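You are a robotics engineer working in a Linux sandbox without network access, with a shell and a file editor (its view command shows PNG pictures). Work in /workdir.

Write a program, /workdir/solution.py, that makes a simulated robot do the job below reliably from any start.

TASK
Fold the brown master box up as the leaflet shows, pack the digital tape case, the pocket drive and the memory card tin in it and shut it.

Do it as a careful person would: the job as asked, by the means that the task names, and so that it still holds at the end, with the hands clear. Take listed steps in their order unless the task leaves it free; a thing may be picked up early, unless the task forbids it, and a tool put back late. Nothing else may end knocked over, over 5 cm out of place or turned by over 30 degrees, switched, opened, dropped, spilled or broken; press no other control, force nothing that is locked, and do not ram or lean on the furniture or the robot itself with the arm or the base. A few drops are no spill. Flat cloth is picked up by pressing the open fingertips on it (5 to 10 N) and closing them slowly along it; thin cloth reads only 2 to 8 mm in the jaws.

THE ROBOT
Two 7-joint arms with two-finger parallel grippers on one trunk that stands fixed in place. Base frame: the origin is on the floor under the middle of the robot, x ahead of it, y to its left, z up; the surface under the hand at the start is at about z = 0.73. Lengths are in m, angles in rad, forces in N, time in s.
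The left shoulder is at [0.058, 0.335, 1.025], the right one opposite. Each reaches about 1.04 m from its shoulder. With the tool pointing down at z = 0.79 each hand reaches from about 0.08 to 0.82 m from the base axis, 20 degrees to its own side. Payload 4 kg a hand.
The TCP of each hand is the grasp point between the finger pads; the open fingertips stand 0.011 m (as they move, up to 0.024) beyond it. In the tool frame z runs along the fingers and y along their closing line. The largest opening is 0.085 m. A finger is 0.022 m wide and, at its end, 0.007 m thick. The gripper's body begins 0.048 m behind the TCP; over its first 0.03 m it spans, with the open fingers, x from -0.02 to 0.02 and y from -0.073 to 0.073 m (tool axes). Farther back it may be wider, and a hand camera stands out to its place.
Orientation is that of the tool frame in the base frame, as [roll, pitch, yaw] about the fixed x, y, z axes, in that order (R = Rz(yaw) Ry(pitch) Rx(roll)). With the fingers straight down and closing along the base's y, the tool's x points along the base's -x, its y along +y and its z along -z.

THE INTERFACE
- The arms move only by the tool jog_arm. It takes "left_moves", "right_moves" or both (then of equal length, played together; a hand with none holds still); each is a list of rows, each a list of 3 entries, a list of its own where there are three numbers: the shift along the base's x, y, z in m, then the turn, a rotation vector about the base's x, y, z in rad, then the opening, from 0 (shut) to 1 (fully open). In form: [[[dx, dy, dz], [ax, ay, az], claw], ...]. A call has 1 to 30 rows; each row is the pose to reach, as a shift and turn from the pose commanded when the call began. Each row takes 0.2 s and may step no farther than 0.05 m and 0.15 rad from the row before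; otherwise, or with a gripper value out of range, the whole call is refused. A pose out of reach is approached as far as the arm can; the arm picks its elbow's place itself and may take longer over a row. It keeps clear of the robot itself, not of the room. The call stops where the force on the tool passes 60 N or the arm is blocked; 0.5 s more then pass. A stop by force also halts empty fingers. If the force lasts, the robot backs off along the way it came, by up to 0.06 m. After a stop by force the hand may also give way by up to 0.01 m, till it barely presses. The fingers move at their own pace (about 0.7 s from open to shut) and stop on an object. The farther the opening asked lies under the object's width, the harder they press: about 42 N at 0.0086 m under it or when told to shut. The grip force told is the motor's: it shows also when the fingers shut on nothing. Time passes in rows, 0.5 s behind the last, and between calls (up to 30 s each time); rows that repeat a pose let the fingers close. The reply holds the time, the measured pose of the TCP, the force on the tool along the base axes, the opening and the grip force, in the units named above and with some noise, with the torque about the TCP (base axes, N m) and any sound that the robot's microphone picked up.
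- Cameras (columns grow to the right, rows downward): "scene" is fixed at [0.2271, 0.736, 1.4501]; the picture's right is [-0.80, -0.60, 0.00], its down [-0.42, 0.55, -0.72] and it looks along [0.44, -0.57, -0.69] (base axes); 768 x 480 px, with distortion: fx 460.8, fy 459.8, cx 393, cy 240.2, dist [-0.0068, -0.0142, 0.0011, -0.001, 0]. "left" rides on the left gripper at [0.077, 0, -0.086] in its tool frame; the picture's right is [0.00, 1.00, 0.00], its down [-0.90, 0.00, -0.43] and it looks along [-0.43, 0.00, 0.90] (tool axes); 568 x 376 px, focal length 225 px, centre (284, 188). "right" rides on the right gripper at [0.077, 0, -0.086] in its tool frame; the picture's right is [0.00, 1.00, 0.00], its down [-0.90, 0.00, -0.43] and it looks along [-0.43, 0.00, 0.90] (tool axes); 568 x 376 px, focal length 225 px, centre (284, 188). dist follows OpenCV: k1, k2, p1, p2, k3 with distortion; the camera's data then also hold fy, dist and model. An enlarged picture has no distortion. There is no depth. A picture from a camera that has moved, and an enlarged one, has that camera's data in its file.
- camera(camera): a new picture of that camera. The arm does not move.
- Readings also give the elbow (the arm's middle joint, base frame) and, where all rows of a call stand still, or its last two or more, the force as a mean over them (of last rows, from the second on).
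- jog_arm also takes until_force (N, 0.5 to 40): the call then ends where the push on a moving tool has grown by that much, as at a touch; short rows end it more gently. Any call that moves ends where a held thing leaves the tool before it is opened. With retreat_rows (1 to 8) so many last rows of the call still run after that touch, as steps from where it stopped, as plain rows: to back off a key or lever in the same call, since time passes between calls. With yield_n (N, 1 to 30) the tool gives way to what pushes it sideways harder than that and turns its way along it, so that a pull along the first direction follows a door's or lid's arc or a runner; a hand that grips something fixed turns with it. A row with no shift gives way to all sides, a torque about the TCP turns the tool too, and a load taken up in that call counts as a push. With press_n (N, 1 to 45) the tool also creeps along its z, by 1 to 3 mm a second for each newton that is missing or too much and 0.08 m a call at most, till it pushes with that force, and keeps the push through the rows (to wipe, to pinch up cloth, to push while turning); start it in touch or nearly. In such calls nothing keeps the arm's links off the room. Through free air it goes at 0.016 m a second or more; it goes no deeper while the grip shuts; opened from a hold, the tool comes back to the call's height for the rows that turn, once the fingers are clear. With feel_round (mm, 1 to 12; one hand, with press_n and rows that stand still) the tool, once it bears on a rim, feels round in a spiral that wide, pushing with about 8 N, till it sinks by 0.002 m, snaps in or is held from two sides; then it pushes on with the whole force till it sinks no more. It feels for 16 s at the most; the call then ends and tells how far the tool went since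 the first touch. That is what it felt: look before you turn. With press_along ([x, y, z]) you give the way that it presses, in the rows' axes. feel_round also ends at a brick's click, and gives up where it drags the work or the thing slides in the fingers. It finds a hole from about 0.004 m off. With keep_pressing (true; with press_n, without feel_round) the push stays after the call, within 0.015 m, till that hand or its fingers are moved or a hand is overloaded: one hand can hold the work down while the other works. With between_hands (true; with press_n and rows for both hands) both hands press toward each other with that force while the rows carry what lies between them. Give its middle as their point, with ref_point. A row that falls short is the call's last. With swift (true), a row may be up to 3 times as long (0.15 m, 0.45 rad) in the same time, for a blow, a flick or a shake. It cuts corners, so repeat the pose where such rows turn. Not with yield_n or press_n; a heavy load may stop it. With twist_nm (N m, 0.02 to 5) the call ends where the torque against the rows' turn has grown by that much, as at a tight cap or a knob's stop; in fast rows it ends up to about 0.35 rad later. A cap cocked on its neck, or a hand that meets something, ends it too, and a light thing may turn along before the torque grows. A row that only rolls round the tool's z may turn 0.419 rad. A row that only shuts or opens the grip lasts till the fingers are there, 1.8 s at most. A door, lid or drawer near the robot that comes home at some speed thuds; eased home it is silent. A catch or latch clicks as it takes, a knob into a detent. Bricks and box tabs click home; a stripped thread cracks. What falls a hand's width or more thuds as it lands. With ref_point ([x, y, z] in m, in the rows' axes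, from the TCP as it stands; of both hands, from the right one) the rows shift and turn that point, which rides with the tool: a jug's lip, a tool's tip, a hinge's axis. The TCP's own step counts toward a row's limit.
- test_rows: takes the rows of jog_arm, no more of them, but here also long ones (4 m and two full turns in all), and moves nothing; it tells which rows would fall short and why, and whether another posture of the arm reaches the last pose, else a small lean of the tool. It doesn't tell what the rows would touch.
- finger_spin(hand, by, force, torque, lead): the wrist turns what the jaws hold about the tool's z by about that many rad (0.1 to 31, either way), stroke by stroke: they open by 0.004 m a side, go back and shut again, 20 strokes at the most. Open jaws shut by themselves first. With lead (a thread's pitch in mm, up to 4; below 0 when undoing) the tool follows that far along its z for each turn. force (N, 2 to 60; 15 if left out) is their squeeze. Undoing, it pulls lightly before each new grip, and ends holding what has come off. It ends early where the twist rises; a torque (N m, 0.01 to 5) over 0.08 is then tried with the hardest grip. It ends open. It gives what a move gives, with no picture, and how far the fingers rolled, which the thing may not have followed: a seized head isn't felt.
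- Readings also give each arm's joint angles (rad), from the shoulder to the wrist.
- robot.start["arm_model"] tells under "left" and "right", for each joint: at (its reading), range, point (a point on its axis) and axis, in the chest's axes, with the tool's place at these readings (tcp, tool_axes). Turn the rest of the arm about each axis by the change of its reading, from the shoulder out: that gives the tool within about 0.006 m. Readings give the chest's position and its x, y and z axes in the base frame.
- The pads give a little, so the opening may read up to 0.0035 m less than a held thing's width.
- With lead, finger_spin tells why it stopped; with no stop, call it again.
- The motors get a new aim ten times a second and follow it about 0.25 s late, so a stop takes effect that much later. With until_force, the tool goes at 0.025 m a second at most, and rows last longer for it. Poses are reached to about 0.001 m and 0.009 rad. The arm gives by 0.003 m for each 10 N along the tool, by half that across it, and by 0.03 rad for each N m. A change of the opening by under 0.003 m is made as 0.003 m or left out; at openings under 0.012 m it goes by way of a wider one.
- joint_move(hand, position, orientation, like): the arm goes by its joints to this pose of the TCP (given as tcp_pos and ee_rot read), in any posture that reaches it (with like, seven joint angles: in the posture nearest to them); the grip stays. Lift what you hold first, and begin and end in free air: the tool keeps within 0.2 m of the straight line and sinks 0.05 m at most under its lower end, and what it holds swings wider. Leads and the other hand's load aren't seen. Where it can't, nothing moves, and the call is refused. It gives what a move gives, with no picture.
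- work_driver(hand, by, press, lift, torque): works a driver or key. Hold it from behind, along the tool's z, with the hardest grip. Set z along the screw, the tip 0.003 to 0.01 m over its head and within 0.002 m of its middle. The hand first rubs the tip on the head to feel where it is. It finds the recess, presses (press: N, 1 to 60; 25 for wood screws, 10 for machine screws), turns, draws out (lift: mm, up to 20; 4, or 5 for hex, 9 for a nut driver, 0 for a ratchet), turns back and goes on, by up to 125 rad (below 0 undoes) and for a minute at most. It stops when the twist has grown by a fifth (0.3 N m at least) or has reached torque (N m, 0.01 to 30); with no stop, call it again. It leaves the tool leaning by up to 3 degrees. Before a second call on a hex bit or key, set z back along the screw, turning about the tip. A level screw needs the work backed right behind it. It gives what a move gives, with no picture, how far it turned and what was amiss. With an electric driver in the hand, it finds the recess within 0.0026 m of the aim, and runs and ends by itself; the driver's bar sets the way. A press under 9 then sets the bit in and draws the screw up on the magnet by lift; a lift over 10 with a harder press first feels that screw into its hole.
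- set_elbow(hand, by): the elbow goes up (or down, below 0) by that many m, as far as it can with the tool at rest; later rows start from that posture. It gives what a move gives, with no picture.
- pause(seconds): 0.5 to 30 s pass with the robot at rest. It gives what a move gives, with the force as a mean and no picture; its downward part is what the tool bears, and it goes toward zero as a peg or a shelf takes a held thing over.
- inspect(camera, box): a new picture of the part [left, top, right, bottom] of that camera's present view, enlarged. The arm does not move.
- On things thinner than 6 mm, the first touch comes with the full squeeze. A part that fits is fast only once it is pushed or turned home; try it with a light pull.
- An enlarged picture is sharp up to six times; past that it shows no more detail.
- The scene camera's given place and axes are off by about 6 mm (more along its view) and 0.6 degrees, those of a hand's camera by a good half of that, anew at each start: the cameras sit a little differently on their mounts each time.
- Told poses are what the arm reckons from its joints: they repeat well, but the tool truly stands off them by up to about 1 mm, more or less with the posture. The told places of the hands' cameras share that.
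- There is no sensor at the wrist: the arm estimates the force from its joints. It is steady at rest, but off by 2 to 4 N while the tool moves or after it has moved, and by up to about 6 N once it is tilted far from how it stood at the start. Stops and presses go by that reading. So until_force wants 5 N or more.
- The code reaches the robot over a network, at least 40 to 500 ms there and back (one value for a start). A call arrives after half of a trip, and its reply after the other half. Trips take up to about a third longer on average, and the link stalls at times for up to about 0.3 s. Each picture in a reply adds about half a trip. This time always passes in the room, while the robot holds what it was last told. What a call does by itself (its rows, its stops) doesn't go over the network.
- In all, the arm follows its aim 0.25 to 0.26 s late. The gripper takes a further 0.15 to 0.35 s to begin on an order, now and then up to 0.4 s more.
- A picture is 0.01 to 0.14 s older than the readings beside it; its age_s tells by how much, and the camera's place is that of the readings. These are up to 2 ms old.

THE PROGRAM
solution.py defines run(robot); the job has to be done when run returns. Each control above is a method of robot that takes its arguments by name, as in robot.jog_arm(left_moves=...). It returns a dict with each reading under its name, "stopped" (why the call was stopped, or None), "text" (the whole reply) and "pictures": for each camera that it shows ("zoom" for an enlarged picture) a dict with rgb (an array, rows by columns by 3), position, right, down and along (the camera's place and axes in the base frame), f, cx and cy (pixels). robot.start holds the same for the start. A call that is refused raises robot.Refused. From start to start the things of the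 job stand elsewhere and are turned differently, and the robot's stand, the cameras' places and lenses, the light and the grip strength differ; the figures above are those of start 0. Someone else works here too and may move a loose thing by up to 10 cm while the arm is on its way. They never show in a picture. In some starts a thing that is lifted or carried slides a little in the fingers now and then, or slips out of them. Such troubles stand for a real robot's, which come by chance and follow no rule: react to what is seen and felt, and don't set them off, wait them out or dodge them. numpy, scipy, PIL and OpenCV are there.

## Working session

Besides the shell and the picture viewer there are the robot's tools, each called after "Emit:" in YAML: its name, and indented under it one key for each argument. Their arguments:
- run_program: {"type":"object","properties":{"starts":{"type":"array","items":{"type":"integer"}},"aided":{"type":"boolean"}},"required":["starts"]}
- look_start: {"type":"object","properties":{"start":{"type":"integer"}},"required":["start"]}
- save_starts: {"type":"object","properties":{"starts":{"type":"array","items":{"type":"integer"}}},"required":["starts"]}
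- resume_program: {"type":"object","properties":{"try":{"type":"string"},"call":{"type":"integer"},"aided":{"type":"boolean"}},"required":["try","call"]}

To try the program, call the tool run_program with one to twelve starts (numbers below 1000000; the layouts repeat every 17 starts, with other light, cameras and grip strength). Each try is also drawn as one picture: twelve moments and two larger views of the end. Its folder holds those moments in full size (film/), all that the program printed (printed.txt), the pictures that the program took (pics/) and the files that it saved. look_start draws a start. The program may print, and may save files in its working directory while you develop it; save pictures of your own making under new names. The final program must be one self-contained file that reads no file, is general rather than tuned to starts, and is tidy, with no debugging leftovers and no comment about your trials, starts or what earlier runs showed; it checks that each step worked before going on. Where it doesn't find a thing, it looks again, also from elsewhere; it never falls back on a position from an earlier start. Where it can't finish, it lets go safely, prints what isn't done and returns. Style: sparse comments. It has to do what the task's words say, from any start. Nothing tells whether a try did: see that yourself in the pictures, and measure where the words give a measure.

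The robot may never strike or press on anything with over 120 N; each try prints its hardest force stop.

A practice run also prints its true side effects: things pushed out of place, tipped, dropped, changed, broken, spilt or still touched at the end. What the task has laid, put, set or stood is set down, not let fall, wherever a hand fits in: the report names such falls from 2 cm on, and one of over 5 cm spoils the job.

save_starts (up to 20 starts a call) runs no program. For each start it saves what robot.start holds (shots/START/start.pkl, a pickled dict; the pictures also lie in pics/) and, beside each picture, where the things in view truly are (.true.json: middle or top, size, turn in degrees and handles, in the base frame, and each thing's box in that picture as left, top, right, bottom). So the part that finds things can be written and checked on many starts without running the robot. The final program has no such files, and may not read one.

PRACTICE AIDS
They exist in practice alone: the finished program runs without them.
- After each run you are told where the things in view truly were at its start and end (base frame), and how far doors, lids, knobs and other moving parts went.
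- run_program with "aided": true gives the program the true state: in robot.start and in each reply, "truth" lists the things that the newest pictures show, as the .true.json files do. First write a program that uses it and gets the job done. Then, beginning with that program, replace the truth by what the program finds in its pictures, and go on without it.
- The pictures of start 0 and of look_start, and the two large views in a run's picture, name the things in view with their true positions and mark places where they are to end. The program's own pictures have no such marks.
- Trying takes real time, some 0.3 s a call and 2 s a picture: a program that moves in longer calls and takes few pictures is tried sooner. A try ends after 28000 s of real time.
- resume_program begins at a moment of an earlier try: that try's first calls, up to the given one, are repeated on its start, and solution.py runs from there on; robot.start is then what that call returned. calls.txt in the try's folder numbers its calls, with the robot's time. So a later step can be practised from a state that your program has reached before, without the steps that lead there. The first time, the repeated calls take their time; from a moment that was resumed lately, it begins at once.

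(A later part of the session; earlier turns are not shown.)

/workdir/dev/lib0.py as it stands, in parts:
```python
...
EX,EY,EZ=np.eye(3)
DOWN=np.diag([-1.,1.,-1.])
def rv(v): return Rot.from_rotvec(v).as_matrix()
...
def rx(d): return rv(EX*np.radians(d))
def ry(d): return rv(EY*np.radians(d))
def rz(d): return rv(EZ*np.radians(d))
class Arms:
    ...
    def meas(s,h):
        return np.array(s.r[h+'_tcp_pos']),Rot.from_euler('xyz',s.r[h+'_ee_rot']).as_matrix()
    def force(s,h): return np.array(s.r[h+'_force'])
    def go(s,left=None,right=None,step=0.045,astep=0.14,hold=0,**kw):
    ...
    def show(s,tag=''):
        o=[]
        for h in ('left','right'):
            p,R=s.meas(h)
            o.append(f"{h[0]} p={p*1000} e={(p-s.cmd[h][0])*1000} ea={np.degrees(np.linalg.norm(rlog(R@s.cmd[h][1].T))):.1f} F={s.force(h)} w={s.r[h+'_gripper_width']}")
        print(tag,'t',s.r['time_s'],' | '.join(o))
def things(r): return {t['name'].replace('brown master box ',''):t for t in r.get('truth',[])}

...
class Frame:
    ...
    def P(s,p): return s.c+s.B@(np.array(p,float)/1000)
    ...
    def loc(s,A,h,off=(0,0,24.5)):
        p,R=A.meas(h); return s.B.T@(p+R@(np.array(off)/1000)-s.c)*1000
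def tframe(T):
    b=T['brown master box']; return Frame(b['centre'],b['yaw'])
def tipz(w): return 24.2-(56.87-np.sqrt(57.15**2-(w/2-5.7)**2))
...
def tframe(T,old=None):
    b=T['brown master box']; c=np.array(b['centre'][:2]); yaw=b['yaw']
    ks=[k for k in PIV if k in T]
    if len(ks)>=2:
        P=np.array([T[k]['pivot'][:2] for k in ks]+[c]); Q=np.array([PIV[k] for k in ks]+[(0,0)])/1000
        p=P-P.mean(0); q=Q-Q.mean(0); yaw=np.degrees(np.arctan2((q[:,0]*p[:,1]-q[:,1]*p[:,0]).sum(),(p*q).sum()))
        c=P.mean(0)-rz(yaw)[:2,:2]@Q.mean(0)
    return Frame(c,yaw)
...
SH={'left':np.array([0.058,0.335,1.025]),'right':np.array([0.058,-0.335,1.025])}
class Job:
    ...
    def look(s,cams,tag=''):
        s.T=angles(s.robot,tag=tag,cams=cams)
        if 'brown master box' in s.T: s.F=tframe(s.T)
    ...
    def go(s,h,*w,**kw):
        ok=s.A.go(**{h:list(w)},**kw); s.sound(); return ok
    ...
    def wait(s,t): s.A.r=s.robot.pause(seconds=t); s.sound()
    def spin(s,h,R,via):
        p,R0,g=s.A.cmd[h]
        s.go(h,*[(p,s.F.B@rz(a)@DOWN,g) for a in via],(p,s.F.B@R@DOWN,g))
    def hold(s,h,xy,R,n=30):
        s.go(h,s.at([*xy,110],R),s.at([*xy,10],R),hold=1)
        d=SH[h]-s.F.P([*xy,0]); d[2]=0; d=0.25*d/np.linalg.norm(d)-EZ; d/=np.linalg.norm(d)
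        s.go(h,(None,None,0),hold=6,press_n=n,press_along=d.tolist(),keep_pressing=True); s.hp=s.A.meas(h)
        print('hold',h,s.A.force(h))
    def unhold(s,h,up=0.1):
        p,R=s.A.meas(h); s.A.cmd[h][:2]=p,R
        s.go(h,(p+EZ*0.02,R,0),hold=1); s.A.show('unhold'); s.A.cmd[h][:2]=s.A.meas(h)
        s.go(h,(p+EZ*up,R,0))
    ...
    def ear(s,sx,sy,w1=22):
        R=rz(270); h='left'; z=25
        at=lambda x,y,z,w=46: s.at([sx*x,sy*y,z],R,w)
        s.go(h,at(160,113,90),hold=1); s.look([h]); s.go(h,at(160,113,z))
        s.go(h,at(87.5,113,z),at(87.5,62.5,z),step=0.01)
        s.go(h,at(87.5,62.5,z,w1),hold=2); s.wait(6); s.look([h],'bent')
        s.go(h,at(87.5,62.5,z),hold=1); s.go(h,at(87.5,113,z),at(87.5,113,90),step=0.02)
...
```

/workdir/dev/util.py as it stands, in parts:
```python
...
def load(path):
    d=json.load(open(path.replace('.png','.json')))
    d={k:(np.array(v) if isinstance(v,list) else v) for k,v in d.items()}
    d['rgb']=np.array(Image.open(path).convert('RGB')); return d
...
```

```bash
cd /workdir && cat dev/e6.py dev/e7.py dev/util.py dev/mont.py
```

```text
def run(robot):
    J=Job(robot); A=J.A
    J.go('left',J.at([-100,120,200],np.eye(3),85))
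    J.spin('left',rz(270),[90,180])
    J.hold('right',(0,-50),rx(25))
    J.side(-1); J.side(1)
    J.ear(1,1); J.ear(-1,1)
    J.unhold('right'); J.hold('right',(0,-175),rx(35),15)
    J.ear(-1,-1); J.ear(1,-1)
    J.unhold('right')
    J.go('left',J.at([0,100,180],rz(270),85))
    J.look(['left','scene'],'end'); J.wait(0.5)
def run(robot):
    J=Job(robot); A=J.A; s=J
    J.go('left',J.at([-100,120,200],np.eye(3),85))
    J.spin('left',rz(270),[90,180])
    J.hold('right',(0,-50),rx(25))
    sg=-1; Y=45
    R=ry(8*sg)@rz(270); fin=sg; h='left'; O=(0,fin*42.5,tipz(85))
    at=lambda x,z: s.at([sg*x,Y,z],R,85,fin)
    s.go(h,at(160,90)); s.look([h]); s.go(h,at(160,8),hold=1)
    s.go(h,at(160,-5),until_force=5); z0=s.F.loc(s.A,h,O)[2]+0.2
    def rep(t):
        p,Rm=A.meas(h); print(t,s.F.loc(A,h,O),A.force(h),A.force('right'),np.degrees(rlog(Rm@A.cmd[h][1].T)),A.r['left_gripper_width'])
        zoom_at(robot,A,h,s.F.P([-149,Y,3]))
    s.go(h,at(152,z0),hold=2); rep('near')
    s.go(h,at(145,z0),step=0.005,hold=2); rep('145')
    s.go(h,at(138,z0),step=0.005,hold=2); rep('138')
    for dz in (2,4,6):
        s.go(h,at(138,z0+dz),hold=2); rep(dz)
    s.look([h])
import numpy as np, cv2, json
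from PIL import Image
def load(path):
    d=json.load(open(path.replace('.png','.json')))
    d={k:(np.array(v) if isinstance(v,list) else v) for k,v in d.items()}
    d['rgb']=np.array(Image.open(path).convert('RGB')); return d
def project(pic,P):
    d=np.asarray(P)-pic['position']
    z=d@pic['along']; x=d@pic['right']/z; y=d@pic['down']/z
    if 'dist' in pic:
        k1,k2,p1,p2,k3=pic['dist']; r2=x*x+y*y; k=1+k1*r2+k2*r2**2+k3*r2**3
        x,y=x*k+2*p1*x*y+p2*(r2+2*x*x), y*k+p1*(r2+2*y*y)+2*p2*x*y
    return np.stack([pic['cx']+pic['f']*x,pic['cy']+pic.get('fy',pic['f'])*y],-1)
def rect(pic,c,yaw,xr,yr,res,z):
    a=np.radians(yaw)
    Y,X=np.meshgrid(np.arange(yr[0],yr[1],res),np.arange(xr[0],xr[1],res))
    P=np.stack([c[0]+X*np.cos(a)-Y*np.sin(a),c[1]+X*np.sin(a)+Y*np.cos(a),X*0+z],-1)
    uv=project(pic,P).astype(np.float32)-0.5
    return cv2.remap(pic['rgb'],uv[...,0],uv[...,1],cv2.INTER_CUBIC)
import sys,glob
from PIL import Image
import numpy as np
run=sorted(glob.glob('runs/*'))[-1] if sys.argv[1]=='-' else glob.glob(f'runs/{sys.argv[1]}*')[0]
fs=sorted(glob.glob(f'{run}/{sys.argv[2]}'))
if len(sys.argv)>4: fs=eval('fs'+sys.argv[4]) if sys.argv[4].count(':') else [fs[i] for i in eval(sys.argv[4])]
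n=int(sys.argv[3]); ims=[Image.open(f).convert('RGB') for f in fs]
W=min(1700//n,ims[0].size[0]); H=int(W*ims[0].size[1]/ims[0].size[0])
m=Image.new('RGB',(W*n,H*((len(ims)+n-1)//n)))
for j,im in enumerate(ims): m.paste(Image.fromarray((255*(np.array(im.resize((W,H),Image.LANCZOS))/255.)**0.75).astype(np.uint8)),((j%n)*W,(j//n)*H))
m.save('v/r.png'); print([f.split('/')[-1] for f in fs])
```

View /workdir/start0/pics/000_scene.png

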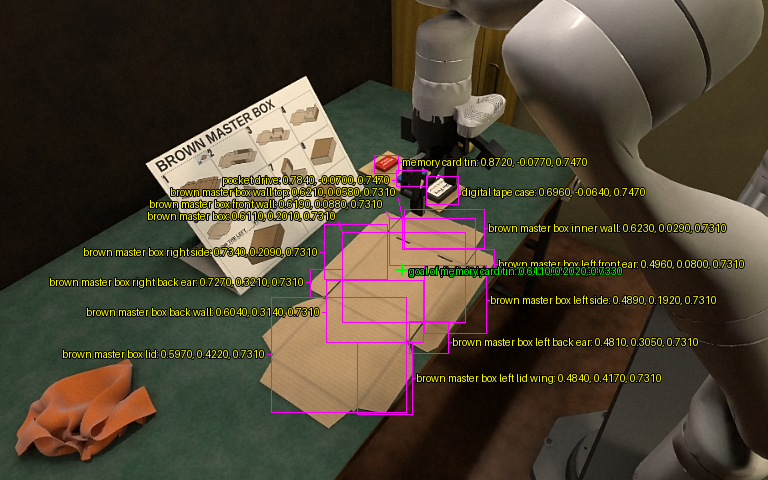

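```bash
cd /workdir && ls v shots/1 shots/1/pics; python3 -c "
import pickle
d=pickle.load(open('shots/1/start.pkl','rb'))
for k,v in d.items():
    if k=='pictures': continue
    print(k, str(v)[:2500])
"; cat shots/1/pics/*scene.true.json | head -c 5000
```

```text
shots/1:
pics
start.pkl

shots/1/pics:
000_left.json
000_left.png
000_left.true.json
000_right.json
000_right.png
000_right.true.json
000_scene.json
000_scene.png
000_scene.true.json

v:
all_left0.png
all_left1.png
all_scene0.png
all_scene1.png
leaf.png
r.png
stopped None
text time_s: 0.0
left_tcp_pos: [0.5049, 0.1993, 0.9985]
left_ee_rot: [3.141, -0.002, 3.142]
left_force: [0.0, 0.0, 0.0]
left_ft_torque: [0.0, 0.0, 0.0]
left_gripper_width: 0.0852
left_grasp_force: 0.0
left_joint angles: [-0.237, 0.545, -0.846, 1.475, 0.414, 1.309, 2.496]
left_elbow: [0.2661, 0.3871, 1.387]
right_tcp_pos: [0.4894, -0.2365, 1.0181]
right_ee_rot: [-3.141, 0.0, 3.141]
right_force: [0.0, 0.0, 0.0]
right_ft_torque: [0.01, -0.01, 0.0]
right_gripper_width: 0.0852
right_grasp_force: 0.0
right_joint angles: [-0.375, 0.485, -0.911, 1.515, 0.389, 1.332, 2.567]
right_elbow: [0.235, -0.4069, 1.399]
chest position: [-0.0001, 0.0, 1.0248]
chest axes: [[1.0, 0.0, 0.0], [0.0, 1.0, 0.0], [0.0, 0.0, 1.0]]
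time_s 0.0
left_tcp_pos [0.5049, 0.1993, 0.9985]
left_ee_rot [3.141, -0.002, 3.142]
left_force [0.0, 0.0, 0.0]
left_ft_torque [0.0, 0.0, 0.0]
left_gripper_width 0.0852
left_grasp_force 0.0
left_joint angles [-0.237, 0.545, -0.846, 1.475, 0.414, 1.309, 2.496]
left_elbow [0.2661, 0.3871, 1.387]
right_tcp_pos [0.4894, -0.2365, 1.0181]
right_ee_rot [-3.141, 0.0, 3.141]
right_force [0.0, 0.0, 0.0]
right_ft_torque [0.01, -0.01, 0.0]
right_gripper_width 0.0852
right_grasp_force 0.0
right_joint angles [-0.375, 0.485, -0.911, 1.515, 0.389, 1.332, 2.567]
right_elbow [0.235, -0.4069, 1.399]
chest position [-0.0001, 0.0, 1.0248]
chest axes [[1.0, 0.0, 0.0], [0.0, 1.0, 0.0], [0.0, 0.0, 1.0]]
arm_model {'left': {'at': [-0.23649, 0.54472, -0.84683, 1.4748, 0.41312, 1.30917, 2.4953], 'range': [[-3.05433, 3.05433], [-2.19911, 2.19911], [-3.05433, 3.05433], [0.03491, 2.53073], [-3.05433, 3.05433], [-2.04204, 2.04204], [-3.05433, 3.05433]], 'point': [[0.06, 0.33, -0.1284], [0.0587, 0.3352, 0.0], [0.1632, 0.367, 0.1799], [0.2662, 0.3875, 0.3623], [0.424, 0.2613, 0.3107], [0.5056, 0.1995, 0.2832], [0.5053, 0.1994, 0.1157]], 'axis': [[0.0, 0.0, -1.0], [-0.2344, 0.9722, 0.0], [0.5037, 0.1214, 0.8553], [0.4677, 0.7941, -0.3882], [0.7712, -0.5812, -0.2596], [0.6017, 0.7987, -0.0005], [-0.0011, 0.0001, -1.0]], 'slides': [False, False, False, False, False, False, False], 'tcp': [0.5051, 0.1994, -0.0263], 'tool_axes': [[-1.0, -0.0006, 0.0011], [-0.0006, 1.0, 0.0001], [-0.0011, 0.0001, -1.0]]}, 'right': {'at': [-0.3749, 0.48485, -0.91159, 1.51512, 0.38973, 1.33221, 2.5679], 'range': [[-3.05433, 3.05433], [-2.19911, 2.19911], [-3.05433, 3.05433], [0.03491, 2.53073], [-3.05433, 3.05433], [-2.04204, 2.04204], [-3.05433, 3.05433]], 'point': [[0.06, -0.33, -0.1284], [0.058, -0.335, 0.0], [0.147, -0.3768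, 0.1861], [0.2355, -0.4075, 0.3746], [0.403, -0.2924, 0.3278], [0.4894, -0.2365, 0.3028], [0.4894, -0.2364, 0.1353]], 'axis': [[0.0, 0.0, 1.0], [0.3662, 0.9305, 0.0], [-0.4338, 0.1707, -0.8847], [-0.4265, 0.826, 0.3685], [-0.8166, -0.5268, 0.2359], [-0.5423, 0.8402, -0.0008], [-0.0008, 0.0005, 1.0]], 'slides': [False, False, False, False, False, False, False], 'tcp': [0.4895, -0.2365, -0.0067], 'tool_axes': [[-1.0, 0.0006, -0.0008], [0.0006, 1.0, -0.0005], [0.0008, -0.0005, -1.0]]}}
{"time_s": 0.0, "things": [{"name": "brown master box", "centre": [0.62, 0.192, 0.731], "size": [0.193, 0.173, 0.003], "yaw": 1.0, "tilt": 0, "foot_top_z": [0.73, 0.733], "box": [377, 214, 499, 284]}, {"name": "digital tape case", "centre": [0.686, -0.133, 0.747], "size": [0.08, 0.056, 0.016], "yaw": -92.0, "tilt": 0, "foot_top_z": [0.739, 0.755], "box": [471, 379, 519, 440]}, {"name": "brown master box inside", "top": [0.62, 0.193, 0.733], "size": [0.166, 0.136], "yaw": 1.0}, {"name": "pocket drive", "centre": [0.598, -0.129, 0.747], "size": [0.076, 0.048, 0.016], "yaw": -92.0, "tilt": 0, "foot_top_z": [0.739, 0.755], "box": [407, 378, 445, 434]}, {"name": "memory card tin", "centre": [0.51, -0.125, 0.747], "size": [0.06, 0.04, 0.016], "yaw": -92.0, "tilt": 0, "foot_top_z": [0.739, 0.755], "box": [343, 379, 376, 424]}, {"name": "brown master box left side", "centre": [0.497, 0.189, 0.731], "moves": "turns", "axis": [-0.02, 1.0, 0.0], "pivot": [0.524, 0.19, 0.731], "now": 0.0, "shut_open": [90.0, 0.0], "box": [350, 215, 380, 282]}, {"name": "brown master box left back ear", "centre": [0.495, 0.302, 0.731], "handles": [[0.505, 0.325, 0.731]], "moves": "turns", "axis": [1.0, 0.02, 0.0], "pivot": [0.495, 0.273, 0.731], "now": 0.0, "shut_open": [90.0, 0.0], "box": [352, 194, 379, 215]}, {"name":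 "brown master box left front ear", "centre": [0.499, 0.077, 0.731], "handles": [[0.51, 0.054, 0.731]], "moves": "turns", "axis": [-1.0, -0.02, 0.0], "pivot": [0.498, 0.106, 0.731], "now": -0.0, "shut_open": [90.0, 0.0], "box": [345, 281, 376, 310]}, {"name": "brown master box back wall", "centre": [0.618, 0.305, 0.731], "moves": "turns", "axis": [1.0, 0.02, 0.0], "pivot": [0.619, 0.278, 0.731], "now": -0.0, "shut_open": [90.0, 0.0], "box": [380, 195, 486, 214]}, {"name": "brown master box front wall", "centre": [0.622, 0.078, 0.731], "moves": "turns", "axis": [-1.0, -0.02, 0.0], "pivot": [0.622, 0.105, 0.731], "now": -0.0, "shut_open": [90.0, 0.0], "box": [376, 283, 504, 309]}, {"name": "masters board", "centre": [0.598, -0.129, 0.734], "size": [0.12, 0.27, 0.009], "yaw": -92.0, "tilt": 0, "foot_top_z": [0.73, 0.739], "box": [318, 365, 534, 459]}, {"name": "brown master box wall top", "centre": [0.623, 0.049, 0.731], "moves": "turns", "axis": [-1.0, -0.02, 0.0], "pivot": [0.623, 0.052, 0.731], "now": -0.0, "shut_open": [90.0, 0.0], "box": [379, 308, 501, 311]}, {"name": "brown master box left lid wing", "centre": [0.504, 0.414, 0.731], "handles": [[0.487, 0.426, 0.731]], "moves": "turns", "axis": [-0.02, 1.0, 0.0], "pivot": [0.524, 0.411, 0.731], "now": 0.0, "shut_open": [90.0, 0.0], "box": [361, 149, 384, 194]}, {"name": "brown master box inner wall", "centre": [0.623, 0.019, 0.731], "handles": [[0.624, 0.001, 0.731]], "moves": "turns", "axis": [-1.0, -0.02, 0.0], "pivot": [0.623, 0.045, 0.731], "now": -0.0, "shut_open": [90.0, 0.0], "box": [379, 311, 504, 340]}, {"name": "brown master box right side", "centre": [0.743, 0.194, 0.731], "moves": "turns", "axis": [0.02, -1.0, 0.0], "pivot": [0.717, 0.193, 0.731], "now": 0.0, "shut_open": [90.0, 0.0], "box": [486, 215, 531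, 282]}, {"name": "brown master box lid", "centre": [0.616, 0.413, 0.731], "moves": "turns", "axis": [1.0, 0.02, 0.0], "pivot": [0.618, 0.331, 0.731], "now": 0.0, "shut_open": [90.0, 0.0], "box": [382, 146, 481, 196]}]}
```

View /workdir/v/leaf.png

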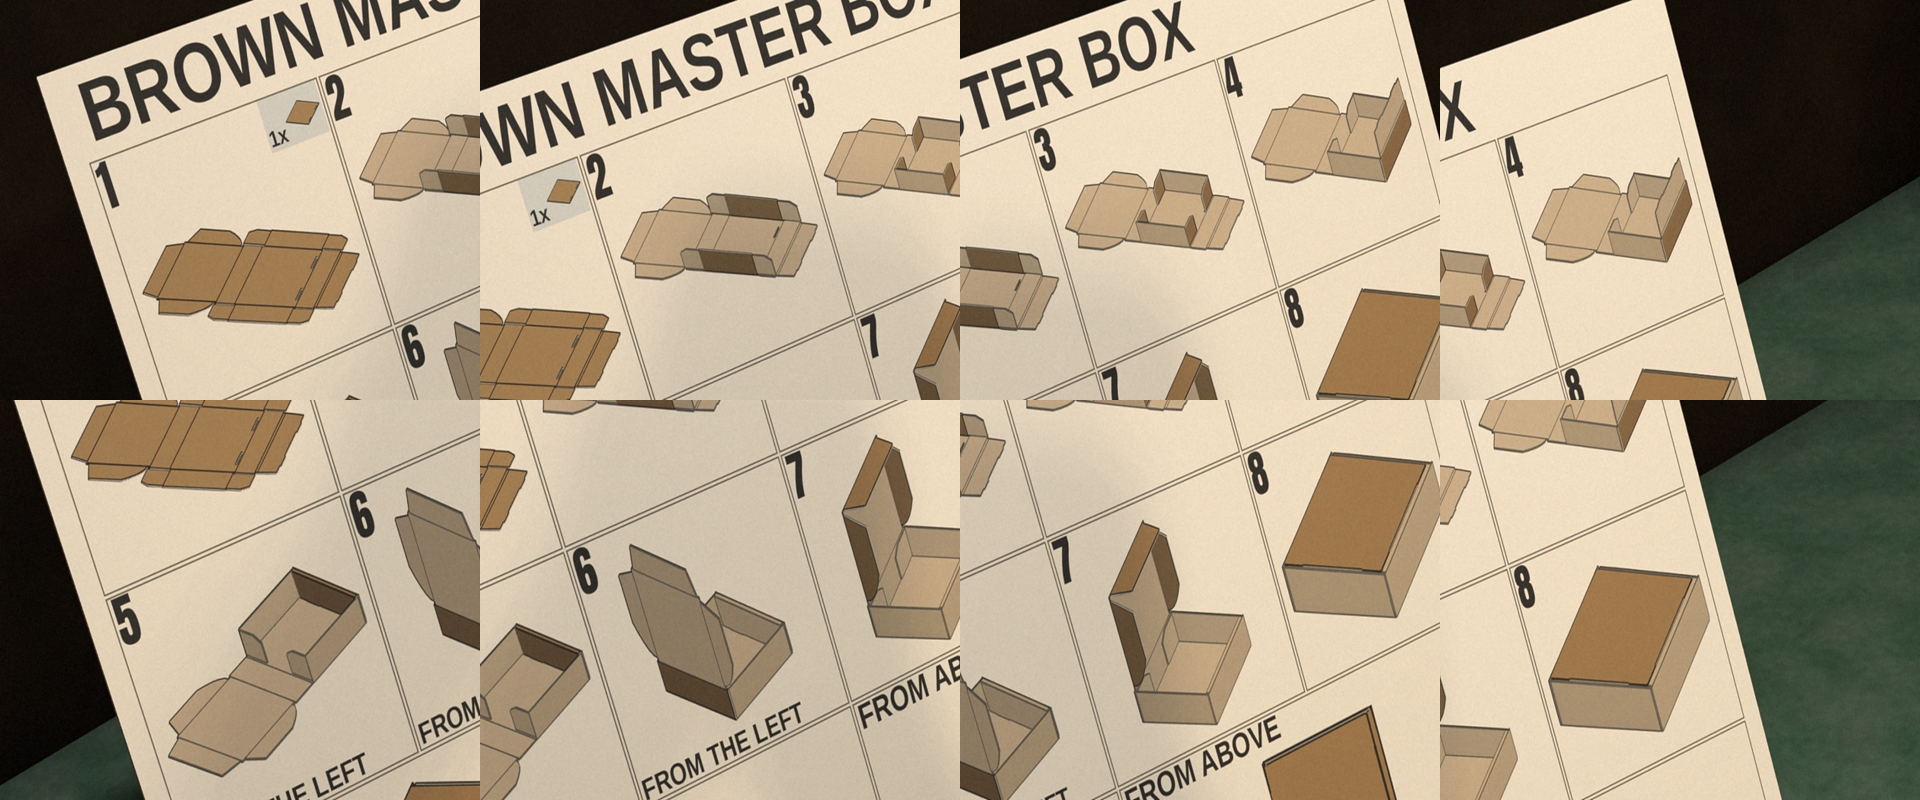

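```bash
cd /workdir && cat > dev/lay.py <<'E'
import json,glob,numpy as np,cv2
OUT=[(96.5,86.5),(99.5,83.5),(99.5,143),(138,143),(149,123),(149,-123),(138,-143),(99,-143),(94,-147),(91,-198.5)]
OUT=[(76,347.5),(87.5,301),(93,296),(137.5,279.5),(137.5,195),(119,164),(93,147),(138,143),(149,123),(149,-123),(138,-143),(94,-147),(91,-198.5)]
OUT=np.array(OUT+[(-x,y) for x,y in OUT[::-1]])/1000
im=np.full((3*400,6*300,3),255,np.uint8)
for s in range(17):
    T={}
    for f in glob.glob(f'shots/{s}/pics/*.true.json'):
        for t in json.load(open(f))['things']: T[t['name']]=t
    b=T['brown master box']; o=np.array([(s%6)*300,(s//6)*400])
    px=lambda P:(o+np.stack([(P[:,0]-0.25)*330,(0.8-P[:,1])*330],1)).astype(np.int32)
    def poly(c,yaw,Q,col):
        a=np.radians(yaw); R=np.array([[np.cos(a),-np.sin(a)],[np.sin(a),np.cos(a)]]); cv2.polylines(im,[px(Q@R.T+c[:2])],True,col,1,cv2.LINE_AA)
    poly(b['centre'],b['yaw'],OUT,(0,100,200))
    for k,t in T.items():
        if 'size' in t and 'centre' in t and 'yaw' in t:
            poly(t['centre'],t['yaw'],np.array([(1,1),(1,-1),(-1,-1),(-1,1)])*t['size'][:2]/2,(0,0,0))
    for sy in (1,-1):
        cv2.circle(im[o[1]:o[1]+400,o[0]:o[0]+300],tuple(int(v) for v in px(np.array([[0.058,0.335*sy]]))[0]-o),int(.72*330),(200,200,200))
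    cv2.putText(im,str(s),tuple(int(v) for v in o+(5,20)),0,0.6,(0,0,255))
    cv2.rectangle(im,tuple(int(v) for v in o),tuple(int(v) for v in o+(300,400)),(180,180,180))
    m=T.get('masters board',{})
    print(s,b['centre'][:2],b['yaw'],'board',m.get('centre',[0,0])[:2],m.get('yaw'),[k for k in T if 'brown' not in k and k not in('masters board','digital tape case','pocket drive','memory card tin')])
cv2.imwrite('v/lay.png',im)
E
python3 dev/lay.py
```

```text
0 [0.611, 0.201] 4.0 board [0, 0] None []
1 [0.62, 0.192] 1.0 board [0.598, -0.129] -92.0 []
2 [0.515, 0.08] -26.0 board [0, 0] None []
3 [0.624, 0.218] 8.0 board [0.581, -0.076] 85.0 ['yellow choir t-shirt']
4 [0.649, 0.087] 6.0 board [0.734, -0.2] 81.0 []
5 [0.593, 0.266] 13.0 board [0.514, -0.152] -169.0 []
6 [0.66, 0.211] 20.0 board [0.612, -0.1] 88.0 []
7 [0.609, 0.173] 6.0 board [0.678, -0.177] 89.0 []
8 [0.485, 0.13] -3.0 board [0, 0] None []
9 [0.639, 0.256] 32.0 board [0.765, -0.048] -74.0 ['yellow choir t-shirt']
10 [0.601, 0.247] -31.0 board [0.56, -0.11] -171.0 []
11 [0.479, 0.116] 1.0 board [0.681, -0.192] -93.0 []
12 [0.664, 0.245] 10.0 board [0.665, -0.088] -87.0 ['yellow choir t-shirt']
13 [0.591, 0.088] 0.0 board [0.697, -0.194] -86.0 []
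14 [0.632, 0.234] 20.0 board [0.66, -0.057] 95.0 ['yellow choir t-shirt']
15 [0.566, 0.31] 30.0 board [0.6, -0.047] -106.0 []
16 [0.562, 0.14] 10.0 board [0.669, -0.134] 100.0 []
```

View /workdir/v/lay.png

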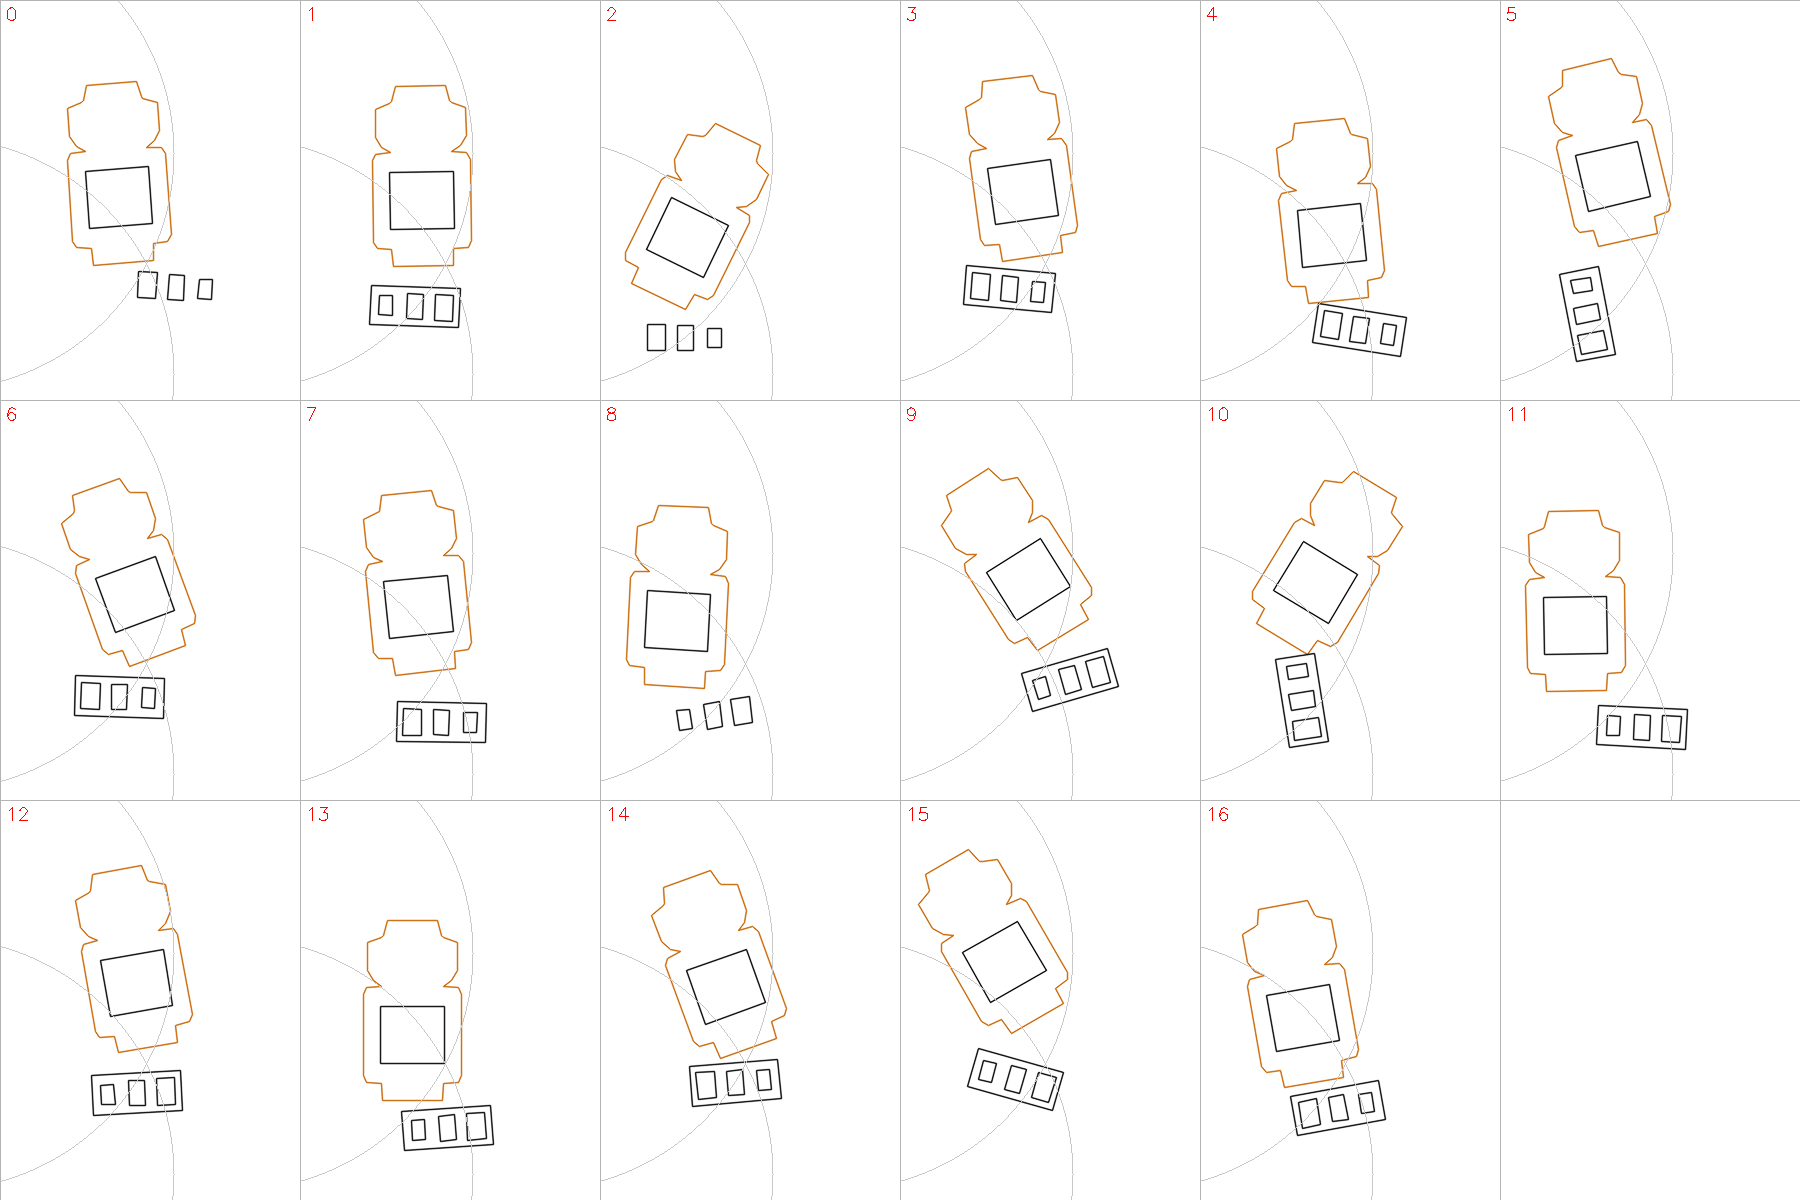

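```bash
cd /workdir
cat > dev/lib1.py <<'E'
def _drag(s,c1,yaw1,pl=(0,200),pr=(0,-60),tl=0,tr=25,depth=5):
    A=s.A; F0=s.F
    def poses(F,z):
        o={}
        for h,xy,R in (('left',pl,rx(-tl)@rz(270)),('right',pr,rx(tr))):
            R=R@DOWN; o[h]=(F.P([*xy,z])-R@EZ*0.0242,R,0)
        return o
    a,b,c=poses(F0,80),poses(F0,12),poses(F0,3-depth)
    A.go(left=[a['left'],b['left']],right=[a['right'],b['right']])
    A.go(left=[c['left']],right=[c['right']],step=0.006,hold=1); A.show('press')
    w=[poses(Frame(F0.c[:2]+(np.array(c1)-F0.c[:2])*f,F0.yaw+(yaw1-F0.yaw)*f),3-depth) for f in np.linspace(0,1,7)[1:]]
    A.go(left=[q['left'] for q in w],right=[q['right'] for q in w],step=0.01,hold=1); A.show('dragged')
    F1=Frame(c1,yaw1); a,b=poses(F1,10),poses(F1,110)
    A.go(left=[a['left'],b['left']],right=[a['right'],b['right']],step=0.03)
    s.look(['left','right'],'after drag')
Job.drag=_drag
def _hold(s,h,xy,R,n=30,lean=(0,0)):
    s.go(h,s.at([*xy,110],R),s.at([*xy,8],R),hold=1)
    d=SH[h]-s.F.P([*xy,0]); d[2]=0; d=0.3*d/np.linalg.norm(d)-EZ+s.F.B@[*lean,0]; d/=np.linalg.norm(d)
    s.go(h,(None,None,0),hold=6,press_n=n,press_along=d.tolist(),keep_pressing=True)
    print('hold',h,s.A.force(h))
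Job.hold=_hold
def _sync(s,h):
    p,R=s.A.meas(h); s.A.cmd[h][:2]=p,R
Job.sync=_sync
def _unhold(s,h,up=0.1):
    s.sync(h); p,R,g=s.A.cmd[h]
    s.go(h,(p+EZ*0.04,R,g),step=0.02,hold=1); s.sync(h)
    s.go(h,(p+EZ*up,R,g))
Job.unhold=_unhold
def ang(s,k): return s.T.get(k,{}).get('now')
Job.ang=ang
E
cat > dev/e8.py <<'E'
def run(robot):
    J=Job(robot); A=J.A; s=J
    J.go('left',J.at([-100,200,200],np.eye(3),0))
    J.spin('left',rz(270),[90,180])
    J.drag((0.555,0.19),0)
    J.hold('right',(0,-50),rx(25)); J.wait(0.5)
    sg=1; h='left'; fin=sg; O=(0,fin*42.5,tipz(85))
    for tilt,k,st,Y in [(8,11,2.75,45),(8,11,1,45),(0,11,2.75,45),(8,7,1,45),(8,-14,2.75,45),(15,11,2.75,45),(8,17,2.75,45)]:
        R=ry(tilt*sg)@rz(270)
        at=lambda x,z: s.at([sg*x,Y,z],R,85,fin)
        s.go(h,at(160,60),hold=1); s.sync(h); s.T=things(robot.camera(camera=h)); s.F=tframe(s.T); c0=s.F.c.copy(); a0=s.ang('right side')
        s.go(h,at(158,8),hold=1)
        s.go(h,at(158,-5),until_force=5); z0=s.F.loc(s.A,h,O)[2]+0.2
        if k>0:
            s.go(h,at(152,z0),at(149-k,z0),step=0.005,hold=1); f0=A.force(h); l0=s.F.loc(A,h,O)
            s.go(h,at(149-k,z0+8.25),step=st/1000+1e-6,hold=1)
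        else:
            kw=dict(press_n=-k,press_along=(s.F.B@[-sg,0,0]).tolist())
            s.go(h,at(151,z0),step=0.005)
            s.go(h,at(151,z0),at(151,z0),at(151,z0),at(151,z0),at(151,z0),at(151,z0),at(151,z0+2.75),at(151,z0+5.5),at(151,z0+8.25),hold=1,**kw); f0=l0=None
        f1=A.force(h); l1=s.F.loc(A,h,O); s.T=things(robot.camera(camera=h))
        print((tilt,k,st),'a0',a0,'z0 %.1f'%z0,f0,l0,'->',f1,l1,'angle',s.ang('right side'),'slid',(tframe(s.T).c-c0)[:2]*1000,A.force('right'))
        p,R_,g=A.cmd[h]
        s.go(h,(p+[0.03,0,0],R_,g),step=0.01,hold=1); s.sync(h)
        s.go(h,at(165,25),at(135,25),at(135,-6),step=0.015,hold=8); s.go(h,at(135,25))
E
cat dev/lib0.py dev/lib1.py dev/e8.py > solution.py
```

```text
(no output)
```

Emit:
run_program:
  starts: [1]
  aided: true

```text
start 1: the program ran to its end; ended at 133 s after 85 calls; force stops 0; side effects: masterbox is still touched; picture: runs/019_start1/film.png
truly, at the start (base frame, m): brown master box middle [0.62, 0.192, 0.731], turned 1.0 degrees; digital tape case middle [0.686, -0.133, 0.747], turned -92.0 degrees; brown master box inside top [0.62, 0.193, 0.733], turned 1.0 degrees; pocket drive middle [0.598, -0.129, 0.747], turned -92.0 degrees; memory card tin middle [0.51, -0.125, 0.747], turned -92.0 degrees; brown master box left side middle [0.497, 0.189, 0.731], turned to 0.0 degrees (shut 90.0, open 0.0); brown master box left back ear middle [0.495, 0.302, 0.731], turned to 0.0 degrees (shut 90.0, open 0.0); brown master box left front ear middle [0.499, 0.077, 0.731], turned to -0.0 degrees (shut 90.0, open 0.0); brown master box back wall middle [0.618, 0.305, 0.731], turned to -0.0 degrees (shut 90.0, open 0.0); brown master box front wall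 middle [0.622, 0.078, 0.731], turned to -0.0 degrees (shut 90.0, open 0.0); masters board middle [0.598, -0.129, 0.734], turned -92.0 degrees; brown master box wall top middle [0.623, 0.049, 0.731], turned to -0.0 degrees (shut 90.0, open 0.0); brown master box left lid wing middle [0.504, 0.414, 0.731], turned to 0.0 degrees (shut 90.0, open 0.0); brown master box inner wall middle [0.623, 0.019, 0.731], turned to -0.0 degrees (shut 90.0, open 0.0); brown master box right side middle [0.743, 0.194, 0.731], turned to 0.0 degrees (shut 90.0, open 0.0); brown master box lid middle [0.616, 0.413, 0.731], turned to 0.0 degrees (shut 90.0, open 0.0)
truly, at the end (base frame, m): brown master box middle [0.554, 0.192, 0.731], turned 6.0 degrees; digital tape case middle [0.686, -0.133, 0.747], turned -92.0 degrees; brown master box inside top [0.554, 0.194, 0.733], turned 6.0 degrees; pocket drive middle [0.598, -0.129, 0.747], turned -92.0 degrees; memory card tin middle [0.51, -0.125, 0.747], turned -92.0 degrees; brown master box front wall middle [0.566, 0.08, 0.732], turned to 0.1 degrees (shut 90.0, open 0.0); brown master box right side middle [0.677, 0.205, 0.731], turned to -0.0 degrees (shut 90.0, open 0.0); brown master box wall top middle [0.569, 0.05, 0.732], turned to -0.0 degrees (shut 90.0, open 0.0); brown master box right back ear middle [0.665, 0.317, 0.732], turned to 0.0 degrees (shut 90.0, open 0.0); brown master box inner wall middle [0.572, 0.021, 0.732], turned to -0.0 degrees (shut 90.0, open 0.0); brown master box back wall middle [0.543, 0.305, 0.731], turned to 0.0 degrees (shut 90.0, open 0.0); brown master box left front ear middle [0.444, 0.068, 0.732], turned to 0.0 degrees (shut 90.0, open 0.0); brown master box right front ear middle [0.688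, 0.093, 0.732], turned to 0.0 degrees (shut 90.0, open 0.0); brown master box left side middle [0.432, 0.18, 0.732], turned to 0.0 degrees (shut 90.0, open 0.0); brown master box right lid wing middle [0.643, 0.428, 0.732], turned to 0.0 degrees (shut 90.0, open 0.0); brown master box lid middle [0.531, 0.413, 0.731], turned to -0.0 degrees (shut 90.0, open 0.0)
truly, parts that move: brown master box left side turns from 90 (shut) to 0 (open) degrees: 0 at the start, 0 to 0 on the way, 0 at the end; brown master box left back ear turns from 90 (shut) to 0 (open) degrees: 0 at the start, 0 to 0 on the way, 0 at the end; brown master box left front ear turns from 90 (shut) to 0 (open) degrees: -0 at the start, -0 to -0 on the way, 0 at the end; brown master box back wall turns from 90 (shut) to 0 (open) degrees: -0 at the start, -0 to -0 on the way, 0 at the end; brown master box front wall turns from 90 (shut) to 0 (open) degrees: -0 at the start, -0 to 0.1 on the way, 0.1 at the end; brown master box wall top turns from 90 (shut) to 0 (open) degrees: -0 at the start, -0 to -0 on the way, -0 at the end; brown master box left lid wing turns from 90 (shut) to 0 (open) degrees: 0 at the start, 0 to 0 on the way, 0 at the end; brown master box inner wall turns from 90 (shut) to 0 (open) degrees: -0 at the start, -0 to -0 on the way, -0 at the end
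start [0.62, 0.192, 0.731] 1.0 0 
press t 16.0 l p=[617.3 391.6 756.5] e=[0.2 0.  4.3] ea=0.2 F=[-0.3  0.   8.7] w=0.0 | r p=[621.9 121.9 755.7] e=[0.5 0.5 5.8] ea=0.3 F=[-3.9 -3.6  7.3] w=0.0
dragged t 19.3 l p=[559.  390.4 756.4] e=[4.  0.4 4.2] ea=0.7 F=[4.4 0.7 8.3] w=0.0 | r p=[559.4 119.9 755.6] e=[4.4 0.1 5.7] ea=0.8 F=[ 3.7 -2.4  5.5] w=0.0
after drag [0.566, 0.191, 0.732] 0.0 0 
hold right [-3.4 -3.7 31.5]
(8, 11, 2.75) a0 0.0 z0 0.1 [13.9  1.9  1.8] [144.3  48.3   2. ] -> [12.8  2.9  0.1] [143.4  48.4   8.9] angle 9.4 slid [-2.8  0.2] [-5.1 -4.6 32.7]
(8, 11, 1) a0 -0.0 z0 -0.9 [14.1  1.6 -0.1] [145.9  47.3   3.1] -> [12.   1.5 -1.1] [144.8  47.7   9.8] angle 10.4 slid [-1.8  0.6] [-5.6 -4.6 32.7]
(0, 11, 2.75) a0 -0.0 z0 2.6 [2.4 0.5 2.4] [138.   44.7   3.1] -> [1.6 0.7 0.8] [137.5  45.1  11. ] angle 0.0 slid [0. 0.] [-5.2 -4.2 32.2]
(8, 7, 1) a0 0.0 z0 0.1 [11.9  0.4  0.6] [147.3  44.9   2.8] -> [12.4  1.  -0.1] [146.   45.3   9. ] angle 9.4 slid [-0.8  0.4] [-5.2 -4.3 32.6]
(8, -14, 2.75) a0 -0.0 z0 0.2 None None -> [11.9  1.2 -0.3] [145.1  47.   11.8] angle 12.3 slid [-1.  0.] [-5.8 -3.9 32.5]
(15, 11, 2.75) a0 -0.0 z0 0.7 [15.6  1.2  1.2] [144.9  47.    3.2] -> [13.5  1.3 -1.3] [143.6  47.2  10.9] angle 10.9 slid [-2.4  0.2] [-6.5 -4.7 32.8]
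(8, 17, 2.75) a0 -0.0 z0 0.4 [17.6  4.4  0.9] [142.2  49.8   4.7] -> [15.9  5.2  1. ] [140.5  50.   12.3] angle 12.5 slid [-4.4 -0.8] [-8.7 -6.5 34.1]
```

```bash
cd /workdir
cat >> dev/lib1.py <<'E'
def _fold(s,h,o,e,L,top,yaw,w=50,tilt=12,k=10,hold=6,back=70,name=None):
    o=np.array([*o,0.]); e=np.array([*e,0.]); A=s.A
    R=rv(np.cross(EZ,e)*np.radians(tilt))@rz(yaw); fin=np.sign((R@DOWN@EY)@e); O=(0,fin*w/2,tipz(w))
    at=lambda r,z: s.at(o+e*r+EZ*z,R,w,fin)
    s.go(h,at(L+10,70),hold=1); s.look([h],'fold')
    s.go(h,at(L+10,8),hold=1)
    s.go(h,at(L+10,-6),until_force=5); z0=s.F.loc(A,h,O)[2]+0.2
    s.go(h,at(L+3,z0),at(L-k,z0),step=0.005,hold=1); f=A.force(h)
    def arc(a):
        r=np.radians(a); kk=np.interp(a,[12,45],[k,0]); Le=np.interp(a,[45,90],[L,L-9])
        if a<=90: return at(L*np.cos(r)+1.5*np.sin(r)*(a>45)-kk,np.interp(a,[45,90],[z0,1.5])+Le*np.sin(r))
        return at(Le*np.cos(r)+1.5*np.sin(r),1.5+Le*np.sin(r)-1.5*np.cos(r))
    s.go(h,*[arc(a) for a in list(range(3,24,3))+list(range(25,top,7))+[top]],hold=1)
    print('hook z0 %.1f'%z0,f,'end',A.force(h)); s.wait(hold); s.look([h],'bent')
    s.go(h,*[arc(a) for a in range(top-10,90,-10)],at(22,L-6),at(22,L+25))
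Job.fold=_fold
E
cat > dev/e9.py <<'E'
def run(robot):
    J=Job(robot); A=J.A; s=J
    J.go('left',J.at([-100,200,200],np.eye(3),0))
    J.spin('left',rz(270),[90,180])
    J.drag((0.545,0.19),0)
    J.hold('right',(0,-45),rx(28)); J.wait(0.5)
    J.fold('left',(-96.5,25),(-1,0),52.5,134,270)
    J.fold('left',(96.5,25),(1,0),52.5,134,270)
    J.wait(0.5)
    J.ear(1,1); J.ear(-1,1)
    J.unhold('right'); J.hold('right',(0,-175),rx(35),15)
    J.ear(-1,-1); J.ear(1,-1)
    J.unhold('right')
    J.go('left',J.at([0,100,180],rz(270),85))
    J.look(['left','scene'],'end'); J.wait(0.5)
E
cat dev/lib0.py dev/lib1.py dev/e9.py > solution.py
```

```text
(no output)
```

Emit:
run_program:
  starts: [1]
  aided: true

```text
start 1: the program ran to its end; ended at 161 s after 80 calls; force stops 0; side effects: none; picture: runs/020_start1/film.png
truly, at the start (base frame, m): brown master box middle [0.62, 0.192, 0.731], turned 1.0 degrees; digital tape case middle [0.686, -0.133, 0.747], turned -92.0 degrees; brown master box inside top [0.62, 0.193, 0.733], turned 1.0 degrees; pocket drive middle [0.598, -0.129, 0.747], turned -92.0 degrees; memory card tin middle [0.51, -0.125, 0.747], turned -92.0 degrees; brown master box left side middle [0.497, 0.189, 0.731], turned to 0.0 degrees (shut 90.0, open 0.0); brown master box left back ear middle [0.495, 0.302, 0.731], turned to 0.0 degrees (shut 90.0, open 0.0); brown master box left front ear middle [0.499, 0.077, 0.731], turned to -0.0 degrees (shut 90.0, open 0.0); brown master box back wall middle [0.618, 0.305, 0.731], turned to -0.0 degrees (shut 90.0, open 0.0); brown master box front wall middle [0.622, 0.078, 0.731], turned to -0.0 degrees (shut 90.0, open 0.0); masters board middle [0.598, -0.129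, 0.734], turned -92.0 degrees; brown master box wall top middle [0.623, 0.049, 0.731], turned to -0.0 degrees (shut 90.0, open 0.0); brown master box left lid wing middle [0.504, 0.414, 0.731], turned to 0.0 degrees (shut 90.0, open 0.0); brown master box inner wall middle [0.623, 0.019, 0.731], turned to -0.0 degrees (shut 90.0, open 0.0); brown master box right side middle [0.743, 0.194, 0.731], turned to 0.0 degrees (shut 90.0, open 0.0); brown master box lid middle [0.616, 0.413, 0.731], turned to 0.0 degrees (shut 90.0, open 0.0)
truly, at the end (base frame, m): brown master box middle [0.552, 0.187, 0.732], turned 0.0 degrees; digital tape case middle [0.686, -0.133, 0.747], turned -92.0 degrees; brown master box inside top [0.552, 0.189, 0.733], turned 0.0 degrees; pocket drive middle [0.598, -0.129, 0.747], turned -92.0 degrees; memory card tin middle [0.51, -0.125, 0.747], turned -92.0 degrees; brown master box inner wall middle [0.552, 0.014, 0.732], turned to 0.0 degrees (shut 90.0, open 0.0); brown master box wall top middle [0.552, 0.044, 0.732], turned to -0.0 degrees (shut 90.0, open 0.0); brown master box front wall middle [0.552, 0.074, 0.732], turned to -0.0 degrees (shut 90.0, open 0.0); masters board middle [0.598, -0.129, 0.734], turned -92.0 degrees; brown master box right front ear middle [0.675, 0.074, 0.732], turned to 0.0 degrees (shut 90.0, open 0.0); brown master box back wall middle [0.552, 0.3, 0.732], turned to 0.0 degrees (shut 90.0, open 0.0); brown master box left front ear middle [0.429, 0.074, 0.732], turned to 0.1 degrees (shut 90.0, open 0.0); brown master box right back ear middle [0.675, 0.3, 0.732], turned to 0.0 degrees (shut 90.0, open 0.0); brown master box lid middle [0.552, 0.408, 0.732], turned to -0.0 degrees (shut 90.0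, open 0.0); brown master box left back ear middle [0.429, 0.299, 0.732], turned to 0.1 degrees (shut 90.0, open 0.0); brown master box right side middle [0.675, 0.187, 0.732], turned to 1.6 degrees (shut 90.0, open 0.0)
truly, parts that move: brown master box left side turns from 90 (shut) to 0 (open) degrees: 0 at the start, 0 to 0 on the way, 0 at the end; brown master box left back ear turns from 90 (shut) to 0 (open) degrees: 0 at the start, 0 to 0.1 on the way, 0.1 at the end; brown master box left front ear turns from 90 (shut) to 0 (open) degrees: -0 at the start, -0 to 0.1 on the way, 0.1 at the end; brown master box back wall turns from 90 (shut) to 0 (open) degrees: -0 at the start, -0 to -0 on the way, 0 at the end; brown master box front wall turns from 90 (shut) to 0 (open) degrees: -0 at the start, -0 to 0.1 on the way, -0 at the end; brown master box wall top turns from 90 (shut) to 0 (open) degrees: -0 at the start, -0 to -0 on the way, -0 at the end; brown master box left lid wing turns from 90 (shut) to 0 (open) degrees: 0 at the start, 0 to 0 on the way, 0 at the end; brown master box inner wall turns from 90 (shut) to 0 (open) degrees: -0 at the start, -0 to -0 on the way, 0 at the end
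start [0.62, 0.192, 0.731] 1.0 0 
press t 16.0 l p=[617.2 391.2 756.5] e=[ 0.1 -0.4  4.3] ea=0.2 F=[-1.2 -0.1  8.6] w=0.0 | r p=[622.  122.1 755.7] e=[0.6 0.7 5.8] ea=0.1 F=[-4.  -3.4  7. ] w=0.0
dragged t 19.3 l p=[549.  390.7 756.8] e=[4.  0.7 4.6] ea=0.6 F=[4.7 1.4 7.1] w=0.0 | r p=[549.  119.5 755.8] e=[ 4.  -0.3  5.9] ea=0.7 F=[ 3.2 -3.3  5.9] w=0.0
after drag [0.558, 0.192, 0.732] 0.0 0 
hold right [-2.9 -2.1 31.4]
fold [0.558, 0.192, 0.731] 0.0 0 
hook z0 -5.6 [-16.3  -1.8   5.4] end [ 0.7 -0.7  1.3]
bent [0.558, 0.192, 0.731] 0.0 0 
fold [0.558, 0.192, 0.731] 0.0 0 
hook z0 1.3 [12.5  0.6  0.2] end [1.4 0.6 1.1]
bent [0.556, 0.192, 0.731] 1.0 0 RS=2
 [0.556, 0.192, 0.731] 1.0 0 RS=2
bent [0.556, 0.192, 0.731] 1.0 0 RS=2
 [0.557, 0.192, 0.731] 1.0 0 RS=2
bent [0.557, 0.192, 0.731] 1.0 0 RS=2
hold right [-0.4 -0.3 15.6]
 [0.553, 0.188, 0.732] 0.0 0 RS=2
bent [0.553, 0.188, 0.732] 0.0 0 RS=2
 [0.553, 0.188, 0.732] 0.0 0 RS=2
bent [0.553, 0.188, 0.732] 0.0 0 RS=2
end [0.552, 0.187, 0.732] 0.0 0 RS=2
```

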